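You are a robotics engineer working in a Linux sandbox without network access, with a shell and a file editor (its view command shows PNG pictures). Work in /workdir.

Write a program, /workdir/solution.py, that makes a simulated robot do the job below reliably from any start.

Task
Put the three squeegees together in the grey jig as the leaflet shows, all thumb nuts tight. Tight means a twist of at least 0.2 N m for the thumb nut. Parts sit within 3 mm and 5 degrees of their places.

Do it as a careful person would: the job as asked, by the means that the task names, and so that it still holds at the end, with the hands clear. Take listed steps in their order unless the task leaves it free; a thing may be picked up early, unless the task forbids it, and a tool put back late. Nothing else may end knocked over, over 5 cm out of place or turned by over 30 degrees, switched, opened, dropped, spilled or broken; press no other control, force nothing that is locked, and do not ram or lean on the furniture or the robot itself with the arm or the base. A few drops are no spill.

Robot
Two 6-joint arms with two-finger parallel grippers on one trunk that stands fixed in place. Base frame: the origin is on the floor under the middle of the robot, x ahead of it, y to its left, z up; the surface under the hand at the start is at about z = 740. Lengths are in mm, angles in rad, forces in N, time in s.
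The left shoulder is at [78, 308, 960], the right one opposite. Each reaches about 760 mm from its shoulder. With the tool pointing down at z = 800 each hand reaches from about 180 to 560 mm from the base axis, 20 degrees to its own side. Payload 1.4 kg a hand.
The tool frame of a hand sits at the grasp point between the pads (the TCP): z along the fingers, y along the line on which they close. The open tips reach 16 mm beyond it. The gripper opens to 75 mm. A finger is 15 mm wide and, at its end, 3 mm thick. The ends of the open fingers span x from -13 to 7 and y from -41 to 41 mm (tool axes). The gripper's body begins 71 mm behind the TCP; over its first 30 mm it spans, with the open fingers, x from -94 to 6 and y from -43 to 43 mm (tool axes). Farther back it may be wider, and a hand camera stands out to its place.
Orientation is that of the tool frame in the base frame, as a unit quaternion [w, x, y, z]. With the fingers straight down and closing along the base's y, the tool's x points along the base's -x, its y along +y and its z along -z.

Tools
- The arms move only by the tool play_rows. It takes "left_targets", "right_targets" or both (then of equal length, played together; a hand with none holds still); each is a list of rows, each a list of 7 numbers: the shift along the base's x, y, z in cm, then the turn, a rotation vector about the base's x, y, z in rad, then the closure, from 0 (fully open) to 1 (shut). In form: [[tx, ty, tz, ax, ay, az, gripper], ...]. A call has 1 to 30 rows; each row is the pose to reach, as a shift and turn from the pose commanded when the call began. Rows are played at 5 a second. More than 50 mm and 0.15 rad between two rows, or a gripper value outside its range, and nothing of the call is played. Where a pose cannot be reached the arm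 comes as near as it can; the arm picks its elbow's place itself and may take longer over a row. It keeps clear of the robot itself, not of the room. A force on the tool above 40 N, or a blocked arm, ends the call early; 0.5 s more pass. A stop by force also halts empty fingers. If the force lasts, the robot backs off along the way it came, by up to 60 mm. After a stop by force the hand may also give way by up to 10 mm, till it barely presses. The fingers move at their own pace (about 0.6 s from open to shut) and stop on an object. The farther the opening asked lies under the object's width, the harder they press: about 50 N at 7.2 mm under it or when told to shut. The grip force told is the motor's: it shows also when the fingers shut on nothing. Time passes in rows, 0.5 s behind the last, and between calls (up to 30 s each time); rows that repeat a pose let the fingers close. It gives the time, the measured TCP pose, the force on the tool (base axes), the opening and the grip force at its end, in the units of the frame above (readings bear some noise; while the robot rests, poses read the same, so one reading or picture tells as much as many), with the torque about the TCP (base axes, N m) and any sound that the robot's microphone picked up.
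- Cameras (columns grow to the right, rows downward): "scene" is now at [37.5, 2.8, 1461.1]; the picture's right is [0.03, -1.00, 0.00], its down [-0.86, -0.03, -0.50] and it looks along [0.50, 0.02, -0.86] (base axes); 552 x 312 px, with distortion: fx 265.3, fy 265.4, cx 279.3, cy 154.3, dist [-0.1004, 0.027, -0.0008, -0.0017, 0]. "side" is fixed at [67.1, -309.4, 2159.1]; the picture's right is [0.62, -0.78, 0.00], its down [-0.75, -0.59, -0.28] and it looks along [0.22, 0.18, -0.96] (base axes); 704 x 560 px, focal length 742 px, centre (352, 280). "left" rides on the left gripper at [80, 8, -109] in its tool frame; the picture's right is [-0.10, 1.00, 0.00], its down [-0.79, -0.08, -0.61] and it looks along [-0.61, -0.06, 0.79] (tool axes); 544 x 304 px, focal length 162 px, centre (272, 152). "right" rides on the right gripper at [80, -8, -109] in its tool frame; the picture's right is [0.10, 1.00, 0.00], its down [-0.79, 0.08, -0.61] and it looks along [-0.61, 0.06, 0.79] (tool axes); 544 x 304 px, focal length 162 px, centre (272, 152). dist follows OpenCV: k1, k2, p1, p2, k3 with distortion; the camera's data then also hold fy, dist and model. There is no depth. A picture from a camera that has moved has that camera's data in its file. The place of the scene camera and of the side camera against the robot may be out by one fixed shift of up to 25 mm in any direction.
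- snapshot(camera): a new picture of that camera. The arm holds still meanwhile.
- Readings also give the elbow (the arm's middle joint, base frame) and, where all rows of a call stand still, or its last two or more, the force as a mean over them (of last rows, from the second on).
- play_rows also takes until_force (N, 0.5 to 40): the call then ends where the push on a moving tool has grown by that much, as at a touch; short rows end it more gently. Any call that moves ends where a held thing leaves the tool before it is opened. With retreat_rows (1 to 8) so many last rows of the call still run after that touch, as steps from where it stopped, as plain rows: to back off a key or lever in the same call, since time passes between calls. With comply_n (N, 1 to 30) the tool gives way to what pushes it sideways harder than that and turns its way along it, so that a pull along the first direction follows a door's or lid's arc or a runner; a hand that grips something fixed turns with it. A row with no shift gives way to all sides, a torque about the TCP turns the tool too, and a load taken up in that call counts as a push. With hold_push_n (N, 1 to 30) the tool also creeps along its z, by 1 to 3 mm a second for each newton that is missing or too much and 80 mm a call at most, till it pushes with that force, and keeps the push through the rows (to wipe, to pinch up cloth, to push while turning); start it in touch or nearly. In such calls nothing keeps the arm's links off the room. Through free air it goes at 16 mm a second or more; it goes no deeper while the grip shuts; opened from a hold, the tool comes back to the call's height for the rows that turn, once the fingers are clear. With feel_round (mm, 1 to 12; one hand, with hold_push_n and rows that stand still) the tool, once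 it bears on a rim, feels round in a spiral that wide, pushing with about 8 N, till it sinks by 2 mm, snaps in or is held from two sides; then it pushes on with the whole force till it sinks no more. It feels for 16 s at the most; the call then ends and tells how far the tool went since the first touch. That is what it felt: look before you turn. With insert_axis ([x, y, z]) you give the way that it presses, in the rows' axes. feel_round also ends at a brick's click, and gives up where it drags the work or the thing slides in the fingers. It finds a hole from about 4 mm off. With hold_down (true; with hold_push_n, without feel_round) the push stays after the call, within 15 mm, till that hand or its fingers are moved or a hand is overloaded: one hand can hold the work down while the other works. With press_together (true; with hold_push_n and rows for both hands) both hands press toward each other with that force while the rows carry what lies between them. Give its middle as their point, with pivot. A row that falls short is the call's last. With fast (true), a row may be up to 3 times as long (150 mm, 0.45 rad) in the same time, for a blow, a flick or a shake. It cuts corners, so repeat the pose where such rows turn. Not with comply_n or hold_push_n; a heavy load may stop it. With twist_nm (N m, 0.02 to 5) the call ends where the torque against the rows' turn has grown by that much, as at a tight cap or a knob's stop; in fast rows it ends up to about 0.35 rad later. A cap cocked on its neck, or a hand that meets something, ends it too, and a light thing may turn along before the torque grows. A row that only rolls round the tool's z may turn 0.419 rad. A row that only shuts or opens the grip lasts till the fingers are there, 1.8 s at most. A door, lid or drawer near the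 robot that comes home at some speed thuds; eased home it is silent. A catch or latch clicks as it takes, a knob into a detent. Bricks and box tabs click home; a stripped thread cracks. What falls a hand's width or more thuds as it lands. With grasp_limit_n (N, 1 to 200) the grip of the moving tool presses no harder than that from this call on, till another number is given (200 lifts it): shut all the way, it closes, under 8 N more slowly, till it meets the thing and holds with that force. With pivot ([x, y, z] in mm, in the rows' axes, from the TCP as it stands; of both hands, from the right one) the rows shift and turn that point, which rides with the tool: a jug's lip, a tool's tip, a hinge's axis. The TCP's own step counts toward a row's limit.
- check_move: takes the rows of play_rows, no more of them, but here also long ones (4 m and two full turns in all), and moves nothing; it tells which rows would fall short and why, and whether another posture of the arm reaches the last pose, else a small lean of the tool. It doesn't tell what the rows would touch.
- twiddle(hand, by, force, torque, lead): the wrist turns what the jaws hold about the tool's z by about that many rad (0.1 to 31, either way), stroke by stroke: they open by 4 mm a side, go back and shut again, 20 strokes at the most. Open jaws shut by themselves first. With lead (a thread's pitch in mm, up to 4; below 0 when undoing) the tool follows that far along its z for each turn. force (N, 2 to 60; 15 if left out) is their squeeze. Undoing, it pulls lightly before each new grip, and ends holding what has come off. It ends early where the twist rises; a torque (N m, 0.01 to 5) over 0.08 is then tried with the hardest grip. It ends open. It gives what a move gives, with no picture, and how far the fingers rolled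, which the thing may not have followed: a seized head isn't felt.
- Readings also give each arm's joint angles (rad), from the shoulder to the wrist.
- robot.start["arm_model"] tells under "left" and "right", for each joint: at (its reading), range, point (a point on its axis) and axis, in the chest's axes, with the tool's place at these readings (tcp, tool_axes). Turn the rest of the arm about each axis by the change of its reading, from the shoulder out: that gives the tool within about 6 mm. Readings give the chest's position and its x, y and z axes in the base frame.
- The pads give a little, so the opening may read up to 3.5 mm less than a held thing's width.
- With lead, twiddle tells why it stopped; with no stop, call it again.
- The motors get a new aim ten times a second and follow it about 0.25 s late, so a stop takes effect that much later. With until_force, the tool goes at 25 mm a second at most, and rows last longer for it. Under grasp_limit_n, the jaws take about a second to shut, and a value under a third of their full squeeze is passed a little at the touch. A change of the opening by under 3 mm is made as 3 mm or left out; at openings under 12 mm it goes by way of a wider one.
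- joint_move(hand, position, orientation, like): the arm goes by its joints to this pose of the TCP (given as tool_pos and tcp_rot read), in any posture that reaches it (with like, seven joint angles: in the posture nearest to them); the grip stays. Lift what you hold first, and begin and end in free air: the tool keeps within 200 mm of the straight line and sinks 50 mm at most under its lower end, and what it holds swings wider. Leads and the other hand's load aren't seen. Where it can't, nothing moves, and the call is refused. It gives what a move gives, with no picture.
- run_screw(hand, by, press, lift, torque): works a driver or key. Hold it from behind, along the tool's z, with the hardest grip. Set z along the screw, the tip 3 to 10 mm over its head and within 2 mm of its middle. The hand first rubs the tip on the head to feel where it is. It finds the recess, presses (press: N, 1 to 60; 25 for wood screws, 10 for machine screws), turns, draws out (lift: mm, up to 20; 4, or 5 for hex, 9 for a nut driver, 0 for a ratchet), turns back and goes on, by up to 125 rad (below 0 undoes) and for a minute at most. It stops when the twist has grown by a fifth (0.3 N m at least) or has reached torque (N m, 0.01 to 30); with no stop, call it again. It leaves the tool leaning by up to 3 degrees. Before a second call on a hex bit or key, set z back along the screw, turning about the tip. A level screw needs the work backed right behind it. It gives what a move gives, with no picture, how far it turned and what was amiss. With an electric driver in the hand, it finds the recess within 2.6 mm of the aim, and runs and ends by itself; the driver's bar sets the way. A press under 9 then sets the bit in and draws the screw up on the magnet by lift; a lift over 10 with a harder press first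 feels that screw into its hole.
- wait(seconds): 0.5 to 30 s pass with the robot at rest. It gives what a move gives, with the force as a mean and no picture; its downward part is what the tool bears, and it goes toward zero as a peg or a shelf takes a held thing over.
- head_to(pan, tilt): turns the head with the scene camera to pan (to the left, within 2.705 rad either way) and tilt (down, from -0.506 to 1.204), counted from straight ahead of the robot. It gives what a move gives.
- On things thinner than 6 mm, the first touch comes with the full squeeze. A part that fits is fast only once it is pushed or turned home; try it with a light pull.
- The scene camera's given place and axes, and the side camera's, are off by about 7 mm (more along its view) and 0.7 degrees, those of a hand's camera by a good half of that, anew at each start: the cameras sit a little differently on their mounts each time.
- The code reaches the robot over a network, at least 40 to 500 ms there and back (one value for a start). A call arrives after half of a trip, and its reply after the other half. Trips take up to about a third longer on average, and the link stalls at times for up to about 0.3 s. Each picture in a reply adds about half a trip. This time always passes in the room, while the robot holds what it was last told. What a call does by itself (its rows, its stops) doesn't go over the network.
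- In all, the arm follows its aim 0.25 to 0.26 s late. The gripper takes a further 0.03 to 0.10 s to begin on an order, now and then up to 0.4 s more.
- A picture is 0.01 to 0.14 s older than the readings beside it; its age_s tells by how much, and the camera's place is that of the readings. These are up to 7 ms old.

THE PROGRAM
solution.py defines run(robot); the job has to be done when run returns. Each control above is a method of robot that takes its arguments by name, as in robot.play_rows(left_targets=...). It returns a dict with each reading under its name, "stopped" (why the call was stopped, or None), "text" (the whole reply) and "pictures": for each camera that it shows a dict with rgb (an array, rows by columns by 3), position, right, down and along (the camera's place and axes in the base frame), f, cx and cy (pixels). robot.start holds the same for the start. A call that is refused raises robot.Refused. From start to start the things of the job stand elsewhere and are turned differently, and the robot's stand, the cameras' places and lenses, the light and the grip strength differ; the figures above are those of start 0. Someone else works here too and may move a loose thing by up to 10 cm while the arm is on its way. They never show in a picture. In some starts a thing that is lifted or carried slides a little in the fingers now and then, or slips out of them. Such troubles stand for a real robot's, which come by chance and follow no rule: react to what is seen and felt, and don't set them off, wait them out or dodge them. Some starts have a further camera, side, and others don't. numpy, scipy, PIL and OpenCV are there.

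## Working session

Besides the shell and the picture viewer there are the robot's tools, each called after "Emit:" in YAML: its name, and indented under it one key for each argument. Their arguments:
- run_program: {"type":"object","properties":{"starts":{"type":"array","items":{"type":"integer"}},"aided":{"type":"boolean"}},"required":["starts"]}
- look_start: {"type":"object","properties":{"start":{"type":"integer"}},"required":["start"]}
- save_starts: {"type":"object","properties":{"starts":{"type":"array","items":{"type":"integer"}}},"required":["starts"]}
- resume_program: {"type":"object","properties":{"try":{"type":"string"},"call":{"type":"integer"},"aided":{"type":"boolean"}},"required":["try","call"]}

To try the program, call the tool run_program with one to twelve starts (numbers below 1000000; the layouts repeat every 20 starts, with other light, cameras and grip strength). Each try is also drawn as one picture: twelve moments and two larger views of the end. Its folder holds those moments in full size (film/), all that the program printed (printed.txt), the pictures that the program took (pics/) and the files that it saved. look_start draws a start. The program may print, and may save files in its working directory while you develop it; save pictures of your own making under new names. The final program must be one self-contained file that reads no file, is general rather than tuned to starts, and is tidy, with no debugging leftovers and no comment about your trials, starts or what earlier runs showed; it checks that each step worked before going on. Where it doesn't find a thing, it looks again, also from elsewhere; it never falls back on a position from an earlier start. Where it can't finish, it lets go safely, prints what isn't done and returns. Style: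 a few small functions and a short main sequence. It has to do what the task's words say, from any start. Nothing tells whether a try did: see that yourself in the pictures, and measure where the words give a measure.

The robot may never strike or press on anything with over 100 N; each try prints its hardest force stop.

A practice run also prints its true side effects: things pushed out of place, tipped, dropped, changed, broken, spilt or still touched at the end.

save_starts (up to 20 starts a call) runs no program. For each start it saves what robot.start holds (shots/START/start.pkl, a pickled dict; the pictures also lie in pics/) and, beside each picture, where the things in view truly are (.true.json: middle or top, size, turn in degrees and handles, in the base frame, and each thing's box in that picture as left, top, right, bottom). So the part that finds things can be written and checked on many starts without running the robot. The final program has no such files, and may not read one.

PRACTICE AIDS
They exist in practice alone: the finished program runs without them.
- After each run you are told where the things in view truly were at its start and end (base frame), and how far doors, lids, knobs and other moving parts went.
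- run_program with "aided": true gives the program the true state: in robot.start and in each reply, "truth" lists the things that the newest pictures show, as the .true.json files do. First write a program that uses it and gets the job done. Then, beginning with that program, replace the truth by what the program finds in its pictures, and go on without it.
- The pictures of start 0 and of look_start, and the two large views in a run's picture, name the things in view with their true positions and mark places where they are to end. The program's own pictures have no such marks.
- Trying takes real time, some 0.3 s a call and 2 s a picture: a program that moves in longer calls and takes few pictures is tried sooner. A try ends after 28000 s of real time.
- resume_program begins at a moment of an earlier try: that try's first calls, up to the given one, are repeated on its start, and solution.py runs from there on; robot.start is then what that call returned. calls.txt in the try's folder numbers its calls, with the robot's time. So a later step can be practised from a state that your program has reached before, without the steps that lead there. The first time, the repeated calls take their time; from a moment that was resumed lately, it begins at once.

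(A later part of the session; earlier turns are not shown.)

Emit:
run_program:
  starts: [701,703,705,707,708,712,715,716,717,718,709,706]

```text
start 701: the program ran to its end; ended at 2364 s after 1207 calls; force stops 0; side effects: none; picture: runs/049_start701/film.png
truly, at the start (base frame, mm): squeegee jig middle [450.0, 50.0, 752.0], turned -90.0 degrees; long squeegee handle middle [576.0, 360.0, 766.0], turned -95.0 degrees; orange squeegee rubber middle [587.0, -223.0, 760.0], turned -87.0 degrees; long clamp bar middle [384.0, -235.0, 759.0], turned -87.0 degrees; medium squeegee handle middle [489.0, 367.0, 766.0], turned -95.0 degrees; green squeegee rubber middle [519.0, -227.0, 760.0], turned -87.0 degrees; medium clamp bar middle [334.0, -238.0, 759.0], turned -87.0 degrees; short squeegee handle middle [402.0, 375.0, 766.0], turned -95.0 degrees; blue squeegee rubber middle [451.0, -231.0, 760.0], turned -87.0 degrees; short clamp bar middle [284.0, -241.0, 759.0], turned -87.0 degrees; thumb nut middle [367.0, 484.0, 757.0], turned 55.0 degrees; thumb nut middle [332.0, 377.0, 757.0], turned -73.0 degrees; thumb nut middle [495.0, 478.0, 757.0], turned -47.0 degrees; thumb nut middle [293.0, 330.0, 757.0], turned 109.0 degrees; thumb nut middle [396.0, 257.0, 757.0], turned 120.0 degrees; thumb nut middle [347.0, 246.0, 752.0], turned 173.0 degrees
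truly, at the end (base frame, mm): squeegee jig middle [422.0, 49.0, 752.0], turned -91.0 degrees; long squeegee handle middle [522.0, 48.0, 773.0], turned -91.0 degrees; orange squeegee rubber middle [498.0, 48.0, 768.0], turned -91.0 degrees; long clamp bar middle [507.0, 49.0, 774.0], turned -91.0 degrees; medium squeegee handle middle [427.0, 50.0, 773.0], turned -91.0 degrees; green squeegee rubber middle [404.0, 50.0, 768.0], turned -91.0 degrees; medium clamp bar middle [413.0, 50.0, 774.0], turned 89.0 degrees; short squeegee handle middle [332.0, 51.0, 773.0], turned -92.0 degrees; blue squeegee rubber middle [309.0, 51.0, 768.0], turned -91.0 degrees; short clamp bar middle [318.0, 51.0, 774.0], turned -92.0 degrees; thumb nut middle [316.0, 21.0, 785.0], turned -32.0 degrees; thumb nut middle [508.0, 119.0, 785.0], turned -136.0 degrees; thumb nut middle [318.0, 81.0, 785.0], turned -94.0 degrees; thumb nut middle [413.0, 100.0, 785.0], turned 63.0 degrees; thumb nut middle [411.0, 0.0, 785.0], turned 50.0 degrees; thumb nut middle [505.0, -21.0, 785.0], turned 179.0 degrees
real 3902 cpu 149

start 703: the program ran to its end; ended at 2298 s after 1260 calls; force stops 0; side effects: none; picture: runs/049_start703/film.png
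truly, at the start (base frame, mm): squeegee jig middle [500.0, 100.0, 752.0], turned -90.0 degrees; long squeegee handle middle [662.0, 469.0, 766.0], turned -90.0 degrees; orange squeegee rubber middle [633.0, -184.0, 760.0], turned -91.0 degrees; long clamp bar middle [431.0, -179.0, 759.0], turned -91.0 degrees; medium squeegee handle middle [542.0, 388.0, 766.0], turned -91.0 degrees; green squeegee rubber middle [565.0, -183.0, 760.0], turned -91.0 degrees; medium clamp bar middle [381.0, -178.0, 759.0], turned -91.0 degrees; short squeegee handle middle [455.0, 389.0, 766.0], turned -91.0 degrees; blue squeegee rubber middle [497.0, -181.0, 760.0], turned -91.0 degrees; short clamp bar middle [331.0, -177.0, 759.0], turned -91.0 degrees; thumb nut middle [307.0, 465.0, 753.0], turned -91.0 degrees; thumb nut middle [421.0, 287.0, 757.0], turned -28.0 degrees; thumb nut middle [584.0, 520.0, 752.0], turned -178.0 degrees; thumb nut middle [505.0, 511.0, 757.0], turned -25.0 degrees; thumb nut middle [421.0, 511.0, 757.0], turned 80.0 degrees; thumb nut middle [336.0, 332.0, 757.0], turned -81.0 degrees
truly, at the end (base frame, mm): squeegee jig middle [471.0, 103.0, 752.0], turned -90.0 degrees; long squeegee handle middle [571.0, 104.0, 773.0], turned -90.0 degrees; orange squeegee rubber middle [547.0, 103.0, 768.0], turned -90.0 degrees; long clamp bar middle [556.0, 103.0, 774.0], turned -90.0 degrees; medium squeegee handle middle [476.0, 103.0, 773.0], turned -90.0 degrees; green squeegee rubber middle [452.0, 103.0, 768.0], turned -89.0 degrees; medium clamp bar middle [461.0, 102.0, 774.0], turned -89.0 degrees; short squeegee handle middle [381.0, 103.0, 773.0], turned -90.0 degrees; blue squeegee rubber middle [358.0, 103.0, 768.0], turned -90.0 degrees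; short clamp bar middle [367.0, 102.0, 774.0], turned -90.0 degrees; thumb nut middle [556.0, 33.0, 785.0], turned -179.0 degrees; thumb nut middle [556.0, 173.0, 785.0], turned -49.0 degrees; thumb nut middle [461.0, 153.0, 785.0], turned 117.0 degrees; thumb nut middle [366.0, 73.0, 785.0], turned -142.0 degrees; thumb nut middle [366.0, 133.0, 785.0], turned 16.0 degrees; thumb nut middle [461.0, 53.0, 785.0], turned -126.0 degrees
real 3877 cpu 169

start 705: the program ran to its end; ended at 2831 s after 1310 calls; force stops 0; side effects: none; picture: runs/049_start705/film.png
truly, at the start (base frame, mm): squeegee jig middle [456.0, 110.0, 752.0], turned 92.0 degrees; long squeegee handle middle [638.0, 404.0, 766.0], turned -89.0 degrees; orange squeegee rubber middle [630.0, -183.0, 760.0], turned -90.0 degrees; long clamp bar middle [427.0, -184.0, 759.0], turned -90.0 degrees; medium squeegee handle middle [551.0, 402.0, 766.0], turned -89.0 degrees; green squeegee rubber middle [562.0, -183.0, 760.0], turned -90.0 degrees; medium clamp bar middle [377.0, -184.0, 759.0], turned -90.0 degrees; short squeegee handle middle [414.0, 418.0, 766.0], turned 89.0 degrees; blue squeegee rubber middle [494.0, -184.0, 760.0], turned -90.0 degrees; short clamp bar middle [327.0, -184.0, 759.0], turned -90.0 degrees; thumb nut middle [486.0, 308.0, 757.0], turned 151.0 degrees; thumb nut middle [567.0, 520.0, 757.0], turned -57.0 degrees; thumb nut middle [349.0, 358.0, 757.0], turned 26.0 degrees; thumb nut middle [342.0, 512.0, 757.0], turned -114.0 degrees; thumb nut middle [328.0, 458.0, 757.0], turned 17.0 degrees; thumb nut middle [444.0, 539.0, 753.0], turned 179.0 degrees
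truly, at the end (base frame, mm): squeegee jig middle [431.0, 102.0, 752.0], turned 79.0 degrees; long squeegee handle middle [332.0, 120.0, 773.0], turned 79.0 degrees; orange squeegee rubber middle [355.0, 115.0, 768.0], turned 79.0 degrees; long clamp bar middle [346.0, 118.0, 774.0], turned -101.0 degrees; medium squeegee handle middle [425.0, 104.0, 773.0], turned 79.0 degrees; green squeegee rubber middle [449.0, 100.0, 768.0], turned 80.0 degrees; medium clamp bar middle [441.0, 100.0, 774.0], turned -101.0 degrees; short squeegee handle middle [519.0, 86.0, 773.0], turned 79.0 degrees; blue squeegee rubber middle [542.0, 81.0, 768.0], turned 79.0 degrees; short clamp bar middle [534.0, 83.0, 774.0], turned -101.0 degrees; thumb nut middle [360.0, 186.0, 785.0], turned 89.0 degrees; thumb nut middle [334.0, 49.0, 785.0], turned -173.0 degrees; thumb nut middle [449.0, 150.0, 785.0], turned -50.0 degrees; thumb nut middle [539.0, 113.0, 785.0], turned 146.0 degrees; thumb nut middle [528.0, 54.0, 785.0], turned -99.0 degrees; thumb nut middle [431.0, 52.0, 785.0], turned 35.0 degrees
real 4454 cpu 157

start 707: the program ran to its end; ended at 3105 s after 1484 calls; force stops 0; side effects: none; picture: runs/049_start707/film.png
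truly, at the start (base frame, mm): squeegee jig middle [500.0, 0.0, 752.0], turned -90.0 degrees; long squeegee handle middle [631.0, 351.0, 766.0], turned 88.0 degrees; orange squeegee rubber middle [638.0, -290.0, 760.0], turned -86.0 degrees; long clamp bar middle [435.0, -304.0, 759.0], turned -86.0 degrees; medium squeegee handle middle [603.0, 191.0, 766.0], turned -170.0 degrees; green squeegee rubber middle [570.0, -294.0, 760.0], turned -86.0 degrees; medium clamp bar middle [386.0, -308.0, 759.0], turned -86.0 degrees; short squeegee handle middle [461.0, 295.0, 766.0], turned -90.0 degrees; blue squeegee rubber middle [502.0, -299.0, 760.0], turned -86.0 degrees; short clamp bar middle [336.0, -311.0, 759.0], turned -86.0 degrees; thumb nut middle [561.0, 354.0, 757.0], turned 31.0 degrees; thumb nut middle [465.0, 406.0, 757.0], turned -1.0 degrees; thumb nut middle [332.0, 432.0, 749.0], turned 65.0 degrees; thumb nut middle [487.0, 183.0, 757.0], turned 25.0 degrees; thumb nut middle [437.0, 200.0, 757.0], turned 15.0 degrees; thumb nut middle [373.0, 261.0, 757.0], turned 58.0 degrees
truly, at the end (base frame, mm): squeegee jig middle [467.0, -8.0, 752.0], turned -96.0 degrees; long squeegee handle middle [566.0, -19.0, 773.0], turned -96.0 degrees; orange squeegee rubber middle [543.0, -17.0, 768.0], turned -96.0 degrees; long clamp bar middle [552.0, -17.0, 774.0], turned 84.0 degrees; medium squeegee handle middle [472.0, -9.0, 773.0], turned -96.0 degrees; green squeegee rubber middle [448.0, -7.0, 768.0], turned -96.0 degrees; medium clamp bar middle [457.0, -7.0, 774.0], turned 84.0 degrees; short squeegee handle middle [377.0, 1.0, 773.0], turned -96.0 degrees; blue squeegee rubber middle [353.0, 3.0, 768.0], turned -96.0 degrees; short clamp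 bar middle [362.0, 3.0, 774.0], turned 84.0 degrees; thumb nut middle [544.0, -87.0, 785.0], turned -61.0 degrees; thumb nut middle [452.0, -57.0, 785.0], turned -34.0 degrees; thumb nut middle [366.0, 32.0, 785.0], turned -71.0 degrees; thumb nut middle [359.0, -27.0, 785.0], turned -24.0 degrees; thumb nut middle [559.0, 52.0, 785.0], turned 25.0 degrees; thumb nut middle [463.0, 43.0, 785.0], turned 7.0 degrees
real 4798 cpu 250

start 708: the program ran to its end; ended at 2647 s after 1284 calls; force stops 0; side effects: none; picture: runs/049_start708/film.png
truly, at the start (base frame, mm): squeegee jig middle [450.0, -50.0, 752.0], turned -90.0 degrees; long squeegee handle middle [584.0, 249.0, 766.0], turned -90.0 degrees; orange squeegee rubber middle [598.0, -363.0, 760.0], turned -91.0 degrees; long clamp bar middle [395.0, -361.0, 759.0], turned -91.0 degrees; medium squeegee handle middle [494.0, 355.0, 766.0], turned 99.0 degrees; green squeegee rubber middle [530.0, -363.0, 760.0], turned -91.0 degrees; medium clamp bar middle [345.0, -361.0, 759.0], turned -91.0 degrees; short squeegee handle middle [410.0, 248.0, 766.0], turned -90.0 degrees; blue squeegee rubber middle [462.0, -362.0, 760.0], turned -91.0 degrees; short clamp bar middle [295.0, -361.0, 759.0], turned -91.0 degrees; thumb nut middle [290.0, 113.0, 750.0], turned -122.0 degrees; thumb nut middle [314.0, 380.0, 752.0], turned -32.0 degrees; thumb nut middle [292.0, 323.0, 757.0], turned -83.0 degrees; thumb nut middle [499.0, 140.0, 757.0], turned -19.0 degrees; thumb nut middle [301.0, 261.0, 757.0], turned 105.0 degrees; thumb nut middle [339.0, 184.0, 757.0], turned -57.0 degrees
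truly, at the end (base frame, mm): squeegee jig middle [423.0, -52.0, 752.0], turned -90.0 degrees; long squeegee handle middle [523.0, -51.0, 773.0], turned -90.0 degrees; orange squeegee rubber middle [500.0, -51.0, 768.0], turned -90.0 degrees; long clamp bar middle [509.0, -51.0, 774.0], turned 90.0 degrees; medium squeegee handle middle [428.0, -51.0, 773.0], turned -90.0 degrees; green squeegee rubber middle [404.0, -51.0, 768.0], turned -90.0 degrees; medium clamp bar middle [413.0, -51.0, 774.0], turned 90.0 degrees; short squeegee handle middle [333.0, -52.0, 773.0], turned -90.0 degrees; blue squeegee rubber middle [309.0, -52.0, 768.0], turned -91.0 degrees; short clamp bar middle [319.0, -51.0, 774.0], turned 90.0 degrees; thumb nut middle [508.0, -121.0, 785.0], turned 73.0 degrees; thumb nut middle [508.0, 19.0, 785.0], turned -22.0 degrees; thumb nut middle [318.0, -82.0, 785.0], turned -151.0 degrees; thumb nut middle [413.0, -101.0, 785.0], turned -66.0 degrees; thumb nut middle [318.0, -22.0, 785.0], turned 41.0 degrees; thumb nut middle [413.0, -1.0, 785.0], turned -101.0 degrees
real 4259 cpu 227

start 712: the program ran to its end; ended at 2885 s after 1241 calls; force stops 0; side effects: none; picture: runs/049_start712/film.png
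truly, at the start (base frame, mm): squeegee jig middle [450.0, 100.0, 752.0], turned -90.0 degrees; long squeegee handle middle [578.0, 464.0, 766.0], turned -92.0 degrees; orange squeegee rubber middle [598.0, -226.0, 760.0], turned -91.0 degrees; long clamp bar middle [395.0, -223.0, 759.0], turned -91.0 degrees; medium squeegee handle middle [498.0, 395.0, 766.0], turned -90.0 degrees; green squeegee rubber middle [530.0, -225.0, 760.0], turned -91.0 degrees; medium clamp bar middle [345.0, -222.0, 759.0], turned -91.0 degrees; short squeegee handle middle [411.0, 395.0, 766.0], turned -90.0 degrees; blue squeegee rubber middle [462.0, -224.0, 760.0], turned -91.0 degrees; short clamp bar middle [295.0, -221.0, 759.0], turned -91.0 degrees; thumb nut middle [356.0, 506.0, 757.0], turned 118.0 degrees; thumb nut middle [260.0, 303.0, 753.0], turned 87.0 degrees; thumb nut middle [344.0, 365.0, 757.0], turned 27.0 degrees; thumb nut middle [287.0, 349.0, 757.0], turned -62.0 degrees; thumb nut middle [481.0, 513.0, 757.0], turned -71.0 degrees; thumb nut middle [571.0, 250.0, 753.0], turned 1.0 degrees
truly, at the end (base frame, mm): squeegee jig middle [421.0, 98.0, 752.0], turned -91.0 degrees; long squeegee handle middle [520.0, 96.0, 773.0], turned -91.0 degrees; orange squeegee rubber middle [497.0, 96.0, 768.0], turned -91.0 degrees; long clamp bar middle [506.0, 97.0, 774.0], turned -91.0 degrees; medium squeegee handle middle [425.0, 98.0, 773.0], turned -91.0 degrees; green squeegee rubber middle [402.0, 98.0, 768.0], turned -92.0 degrees; medium clamp bar middle [411.0, 98.0, 774.0], turned -91.0 degrees; short squeegee handle middle [330.0, 100.0, 773.0], turned -92.0 degrees; blue squeegee rubber middle [307.0, 101.0, 768.0], turned -92.0 degrees; short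 clamp bar middle [316.0, 100.0, 774.0], turned -92.0 degrees; thumb nut middle [316.0, 130.0, 785.0], turned 31.0 degrees; thumb nut middle [504.0, 27.0, 785.0], turned -146.0 degrees; thumb nut middle [409.0, 48.0, 785.0], turned -2.0 degrees; thumb nut middle [412.0, 148.0, 785.0], turned 149.0 degrees; thumb nut middle [315.0, 70.0, 785.0], turned -159.0 degrees; thumb nut middle [507.0, 167.0, 785.0], turned 42.0 degrees
real 4470 cpu 231

start 715: the program ran to its end; ended at 2534 s after 1283 calls; force stops 0; side effects: none; picture: runs/049_start715/film.png
truly, at the start (base frame, mm): squeegee jig middle [500.0, 0.0, 752.0], turned -90.0 degrees; long squeegee handle middle [636.0, 373.0, 766.0], turned -103.0 degrees; orange squeegee rubber middle [629.0, -309.0, 760.0], turned -91.0 degrees; long clamp bar middle [426.0, -307.0, 759.0], turned -91.0 degrees; medium squeegee handle middle [534.0, 291.0, 766.0], turned -94.0 degrees; green squeegee rubber middle [561.0, -308.0, 760.0], turned -91.0 degrees; medium clamp bar middle [376.0, -306.0, 759.0], turned -91.0 degrees; short squeegee handle middle [447.0, 297.0, 766.0], turned -94.0 degrees; blue squeegee rubber middle [493.0, -307.0, 760.0], turned -91.0 degrees; short clamp bar middle [326.0, -306.0, 759.0], turned -91.0 degrees; thumb nut middle [446.0, 377.0, 757.0], turned -164.0 degrees; thumb nut middle [346.0, 416.0, 757.0], turned -84.0 degrees; thumb nut middle [312.0, 214.0, 757.0], turned 20.0 degrees; thumb nut middle [645.0, 180.0, 757.0], turned 141.0 degrees; thumb nut middle [379.0, 168.0, 752.0], turned -33.0 degrees; thumb nut middle [595.0, 148.0, 753.0], turned -5.0 degrees
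truly, at the end (base frame, mm): squeegee jig middle [478.0, 3.0, 752.0], turned -91.0 degrees; long squeegee handle middle [577.0, 1.0, 773.0], turned -91.0 degrees; orange squeegee rubber middle [554.0, 1.0, 768.0], turned -91.0 degrees; long clamp bar middle [562.0, 1.0, 774.0], turned 89.0 degrees; medium squeegee handle middle [482.0, 3.0, 773.0], turned -91.0 degrees; green squeegee rubber middle [459.0, 4.0, 768.0], turned -91.0 degrees; medium clamp bar middle [468.0, 3.0, 774.0], turned 89.0 degrees; short squeegee handle middle [388.0, 5.0, 773.0], turned -92.0 degrees; blue squeegee rubber middle [364.0, 6.0, 768.0], turned -92.0 degrees; short clamp bar middle [372.0, 6.0, 774.0], turned 88.0 degrees; thumb nut middle [466.0, -47.0, 785.0], turned 89.0 degrees; thumb nut middle [372.0, -25.0, 785.0], turned -174.0 degrees; thumb nut middle [373.0, 35.0, 785.0], turned -26.0 degrees; thumb nut middle [468.0, 53.0, 785.0], turned 96.0 degrees; thumb nut middle [564.0, 71.0, 785.0], turned -149.0 degrees; thumb nut middle [561.0, -69.0, 785.0], turned -118.0 degrees
real 4052 cpu 177

start 716: the program ran to its end; ended at 2670 s after 1392 calls; force stops 0; side effects: none; picture: runs/049_start716/film.png
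truly, at the start (base frame, mm): squeegee jig middle [500.0, -50.0, 752.0], turned -90.0 degrees; long squeegee handle middle [632.0, 258.0, 766.0], turned -90.0 degrees; orange squeegee rubber middle [638.0, -353.0, 760.0], turned -90.0 degrees; long clamp bar middle [435.0, -352.0, 759.0], turned -90.0 degrees; medium squeegee handle middle [548.0, 359.0, 766.0], turned 86.0 degrees; green squeegee rubber middle [570.0, -353.0, 760.0], turned -90.0 degrees; medium clamp bar middle [385.0, -352.0, 759.0], turned -90.0 degrees; short squeegee handle middle [458.0, 259.0, 766.0], turned -90.0 degrees; blue squeegee rubber middle [502.0, -352.0, 760.0], turned -90.0 degrees; short clamp bar middle [335.0, -351.0, 759.0], turned -90.0 degrees; thumb nut middle [439.0, 383.0, 757.0], turned 177.0 degrees; thumb nut middle [311.0, 335.0, 750.0], turned 136.0 degrees; thumb nut middle [414.0, 142.0, 757.0], turned 73.0 degrees; thumb nut middle [365.0, 289.0, 757.0], turned 125.0 degrees; thumb nut middle [491.0, 152.0, 757.0], turned 40.0 degrees; thumb nut middle [388.0, 236.0, 757.0], turned 172.0 degrees
truly, at the end (base frame, mm): squeegee jig middle [470.0, -59.0, 752.0], turned -96.0 degrees; long squeegee handle middle [569.0, -69.0, 773.0], turned -97.0 degrees; orange squeegee rubber middle [545.0, -67.0, 768.0], turned -96.0 degrees; long clamp bar middle [554.0, -68.0, 774.0], turned 84.0 degrees; medium squeegee handle middle [475.0, -59.0, 773.0], turned -97.0 degrees; green squeegee rubber middle [452.0, -56.0, 768.0], turned -97.0 degrees; medium clamp bar middle [460.0, -57.0, 774.0], turned 83.0 degrees; short squeegee handle middle [380.0, -48.0, 773.0], turned -97.0 degrees; blue squeegee rubber middle [356.0, -45.0, 768.0], turned -97.0 degrees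; short clamp bar middle [366.0, -46.0, 774.0], turned 83.0 degrees; thumb nut middle [454.0, -107.0, 785.0], turned -12.0 degrees; thumb nut middle [362.0, -76.0, 785.0], turned 61.0 degrees; thumb nut middle [369.0, -17.0, 785.0], turned 17.0 degrees; thumb nut middle [466.0, -7.0, 785.0], turned 52.0 degrees; thumb nut middle [546.0, -137.0, 785.0], turned -16.0 degrees; thumb nut middle [562.0, 2.0, 785.0], turned 81.0 degrees
real 4492 cpu 181

start 717: the program ran to its end; ended at 2319 s after 1294 calls; force stops 0; side effects: none; picture: runs/049_start717/film.png
truly, at the start (base frame, mm): squeegee jig middle [500.0, 0.0, 752.0], turned -90.0 degrees; long squeegee handle middle [665.0, 333.0, 766.0], turned 127.0 degrees; orange squeegee rubber middle [651.0, -297.0, 760.0], turned -88.0 degrees; long clamp bar middle [448.0, -303.0, 759.0], turned -88.0 degrees; medium squeegee handle middle [536.0, 290.0, 766.0], turned -89.0 degrees; green squeegee rubber middle [583.0, -299.0, 760.0], turned -88.0 degrees; medium clamp bar middle [398.0, -305.0, 759.0], turned -88.0 degrees; short squeegee handle middle [449.0, 289.0, 766.0], turned -89.0 degrees; blue squeegee rubber middle [515.0, -301.0, 760.0], turned -88.0 degrees; short clamp bar middle [348.0, -307.0, 759.0], turned -88.0 degrees; thumb nut middle [382.0, 302.0, 757.0], turned 94.0 degrees; thumb nut middle [325.0, 260.0, 757.0], turned 50.0 degrees; thumb nut middle [365.0, 425.0, 753.0], turned 4.0 degrees; thumb nut middle [380.0, 212.0, 757.0], turned 171.0 degrees; thumb nut middle [476.0, 170.0, 757.0], turned -73.0 degrees; thumb nut middle [337.0, 163.0, 757.0], turned 86.0 degrees
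truly, at the end (base frame, mm): squeegee jig middle [471.0, 4.0, 752.0], turned -89.0 degrees; long squeegee handle middle [570.0, 6.0, 773.0], turned -89.0 degrees; orange squeegee rubber middle [547.0, 6.0, 768.0], turned -89.0 degrees; long clamp bar middle [555.0, 7.0, 774.0], turned -89.0 degrees; medium squeegee handle middle [475.0, 4.0, 773.0], turned -89.0 degrees; green squeegee rubber middle [452.0, 3.0, 768.0], turned -89.0 degrees; medium clamp bar middle [460.0, 4.0, 774.0], turned 91.0 degrees; short squeegee handle middle [381.0, 2.0, 773.0], turned -89.0 degrees; blue squeegee rubber middle [357.0, 2.0, 768.0], turned -90.0 degrees; short clamp bar middle [365.0, 2.0, 774.0], turned 90.0 degrees; thumb nut middle [554.0, 76.0, 785.0], turned 10.0 degrees; thumb nut middle [459.0, 53.0, 785.0], turned 2.0 degrees; thumb nut middle [366.0, -28.0, 785.0], turned 99.0 degrees; thumb nut middle [556.0, -64.0, 785.0], turned 122.0 degrees; thumb nut middle [461.0, -47.0, 785.0], turned -71.0 degrees; thumb nut middle [365.0, 32.0, 785.0], turned 43.0 degrees
real 3894 cpu 161

start 718: the program ran to its end; ended at 3763 s after 1427 calls; force stops 1, the hardest at 113 N; side effects: none; picture: runs/049_start718/film.png
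truly, at the start (base frame, mm): squeegee jig middle [450.0, -50.0, 752.0], turned -90.0 degrees; long squeegee handle middle [639.0, 297.0, 763.0], turned 93.0 degrees; orange squeegee rubber middle [584.0, -338.0, 760.0], turned -93.0 degrees; long clamp bar middle [382.0, -327.0, 759.0], turned -93.0 degrees; medium squeegee handle middle [498.0, 245.0, 766.0], turned -90.0 degrees; green squeegee rubber middle [516.0, -334.0, 760.0], turned -93.0 degrees; medium clamp bar middle [332.0, -324.0, 759.0], turned -93.0 degrees; short squeegee handle middle [411.0, 245.0, 766.0], turned -90.0 degrees; blue squeegee rubber middle [448.0, -331.0, 760.0], turned -93.0 degrees; short clamp bar middle [282.0, -322.0, 759.0], turned -93.0 degrees; thumb nut middle [477.0, 356.0, 757.0], turned -171.0 degrees; thumb nut middle [430.0, 328.0, 757.0], turned 71.0 degrees; thumb nut middle [266.0, 202.0, 752.0], turned 149.0 degrees; thumb nut middle [376.0, 361.0, 757.0], turned -8.0 degrees; thumb nut middle [297.0, 315.0, 757.0], turned -172.0 degrees; thumb nut middle [314.0, 390.0, 753.0], turned 180.0 degrees
truly, at the end (base frame, mm): squeegee jig middle [382.0, -45.0, 752.0], turned -88.0 degrees; long squeegee handle middle [620.0, 316.0, 757.0], turned 84.0 degrees; orange squeegee rubber middle [584.0, -338.0, 760.0], turned -93.0 degrees; long clamp bar middle [382.0, -327.0, 759.0], turned -93.0 degrees; medium squeegee handle middle [387.0, -44.0, 773.0], turned -88.0 degrees; green squeegee rubber middle [516.0, -334.0, 760.0], turned -93.0 degrees; medium clamp bar middle [332.0, -324.0, 759.0], turned -93.0 degrees; short squeegee handle middle [292.0, -48.0, 773.0], turned -88.0 degrees; blue squeegee rubber middle [448.0, -331.0, 760.0], turned -93.0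 degrees; short clamp bar middle [282.0, -322.0, 759.0], turned -93.0 degrees; thumb nut middle [476.0, 356.0, 757.0], turned -171.0 degrees; thumb nut middle [429.0, 328.0, 757.0], turned 71.0 degrees; thumb nut middle [265.0, 202.0, 752.0], turned 150.0 degrees; thumb nut middle [375.0, 361.0, 757.0], turned -8.0 degrees; thumb nut middle [296.0, 315.0, 757.0], turned -172.0 degrees; thumb nut middle [314.0, 390.0, 753.0], turned 180.0 degrees
Giving up: the long handle is not to be found
NOT DONE 5
real 3416 cpu 492

start 709: the program ran to its end; ended at 2408 s after 1206 calls; force stops 0; side effects: none; picture: runs/049_start709/film.png
truly, at the start (base frame, mm): squeegee jig middle [400.0, 0.0, 752.0], turned -90.0 degrees; long squeegee handle middle [548.0, 328.0, 766.0], turned -87.0 degrees; orange squeegee rubber middle [544.0, -301.0, 760.0], turned -90.0 degrees; long clamp bar middle [341.0, -301.0, 759.0], turned -90.0 degrees; medium squeegee handle middle [448.0, 299.0, 766.0], turned -87.0 degrees; green squeegee rubber middle [476.0, -301.0, 760.0], turned -90.0 degrees; medium clamp bar middle [291.0, -301.0, 759.0], turned -90.0 degrees; short squeegee handle middle [361.0, 294.0, 766.0], turned -87.0 degrees; blue squeegee rubber middle [408.0, -301.0, 760.0], turned -90.0 degrees; short clamp bar middle [241.0, -301.0, 759.0], turned -90.0 degrees; thumb nut middle [308.0, 209.0, 757.0], turned -73.0 degrees; thumb nut middle [209.0, 402.0, 751.0], turned -26.0 degrees; thumb nut middle [407.0, 432.0, 750.0], turned 36.0 degrees; thumb nut middle [389.0, 209.0, 757.0], turned -154.0 degrees; thumb nut middle [209.0, 330.0, 753.0], turned -86.0 degrees; thumb nut middle [221.0, 216.0, 752.0], turned -24.0 degrees
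truly, at the end (base frame, mm): squeegee jig middle [379.0, -4.0, 752.0], turned -91.0 degrees; long squeegee handle middle [479.0, -5.0, 773.0], turned -91.0 degrees; orange squeegee rubber middle [456.0, -5.0, 768.0], turned -91.0 degrees; long clamp bar middle [465.0, -5.0, 774.0], turned 89.0 degrees; medium squeegee handle middle [384.0, -4.0, 773.0], turned -92.0 degrees; green squeegee rubber middle [361.0, -4.0, 768.0], turned -91.0 degrees; medium clamp bar middle [370.0, -4.0, 774.0], turned 88.0 degrees; short squeegee handle middle [289.0, -2.0, 773.0], turned -92.0 degrees; blue squeegee rubber middle [266.0, -2.0, 768.0], turned -92.0 degrees; short clamp bar middle [275.0, -2.0, 774.0], turned 88.0 degrees; thumb nut middle [275.0, 29.0, 785.0], turned -116.0 degrees; thumb nut middle [273.0, -31.0, 785.0], turned -33.0 degrees; thumb nut middle [368.0, -53.0, 785.0], turned -137.0 degrees; thumb nut middle [370.0, 47.0, 785.0], turned -179.0 degrees; thumb nut middle [466.0, 65.0, 785.0], turned 18.0 degrees; thumb nut middle [462.0, -75.0, 785.0], turned 88.0 degrees
real 4016 cpu 231

start 706: the program ran to its end; ended at 2332 s after 1211 calls; force stops 0; side effects: none; picture: runs/049_start706/film.png
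truly, at the start (base frame, mm): squeegee jig middle [450.0, 0.0, 752.0], turned -90.0 degrees; long squeegee handle middle [580.0, 327.0, 766.0], turned -85.0 degrees; orange squeegee rubber middle [586.0, -311.0, 760.0], turned -96.0 degrees; long clamp bar middle [384.0, -291.0, 759.0], turned -96.0 degrees; medium squeegee handle middle [493.0, 320.0, 766.0], turned -85.0 degrees; green squeegee rubber middle [518.0, -305.0, 760.0], turned -96.0 degrees; medium clamp bar middle [334.0, -287.0, 759.0], turned -96.0 degrees; short squeegee handle middle [407.0, 312.0, 766.0], turned -85.0 degrees; blue squeegee rubber middle [451.0, -298.0, 760.0], turned -96.0 degrees; short clamp bar middle [284.0, -282.0, 759.0], turned -96.0 degrees; thumb nut middle [348.0, 256.0, 757.0], turned 67.0 degrees; thumb nut middle [434.0, 432.0, 757.0], turned -122.0 degrees; thumb nut middle [272.0, 301.0, 757.0], turned -32.0 degrees; thumb nut middle [353.0, 429.0, 757.0], turned -59.0 degrees; thumb nut middle [387.0, 388.0, 757.0], turned 3.0 degrees; thumb nut middle [516.0, 182.0, 753.0], turned 4.0 degrees
truly, at the end (base frame, mm): squeegee jig middle [423.0, -2.0, 752.0], turned -91.0 degrees; long squeegee handle middle [523.0, -3.0, 773.0], turned -91.0 degrees; orange squeegee rubber middle [499.0, -3.0, 768.0], turned -91.0 degrees; long clamp bar middle [509.0, -2.0, 774.0], turned -91.0 degrees; medium squeegee handle middle [428.0, -3.0, 773.0], turned -91.0 degrees; green squeegee rubber middle [404.0, -3.0, 768.0], turned -91.0 degrees; medium clamp bar middle [413.0, -3.0, 774.0], turned -91.0 degrees; short squeegee handle middle [333.0, -1.0, 773.0], turned -91.0 degrees; blue squeegee rubber middle [309.0, -1.0, 768.0], turned -91.0 degrees; short clamp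 bar middle [318.0, -2.0, 774.0], turned -92.0 degrees; thumb nut middle [509.0, 67.0, 785.0], turned -17.0 degrees; thumb nut middle [317.0, -31.0, 785.0], turned 124.0 degrees; thumb nut middle [318.0, 29.0, 785.0], turned -94.0 degrees; thumb nut middle [414.0, 48.0, 785.0], turned 154.0 degrees; thumb nut middle [412.0, -52.0, 785.0], turned -125.0 degrees; thumb nut middle [507.0, -73.0, 785.0], turned 16.0 degrees
real 3877 cpu 166
```

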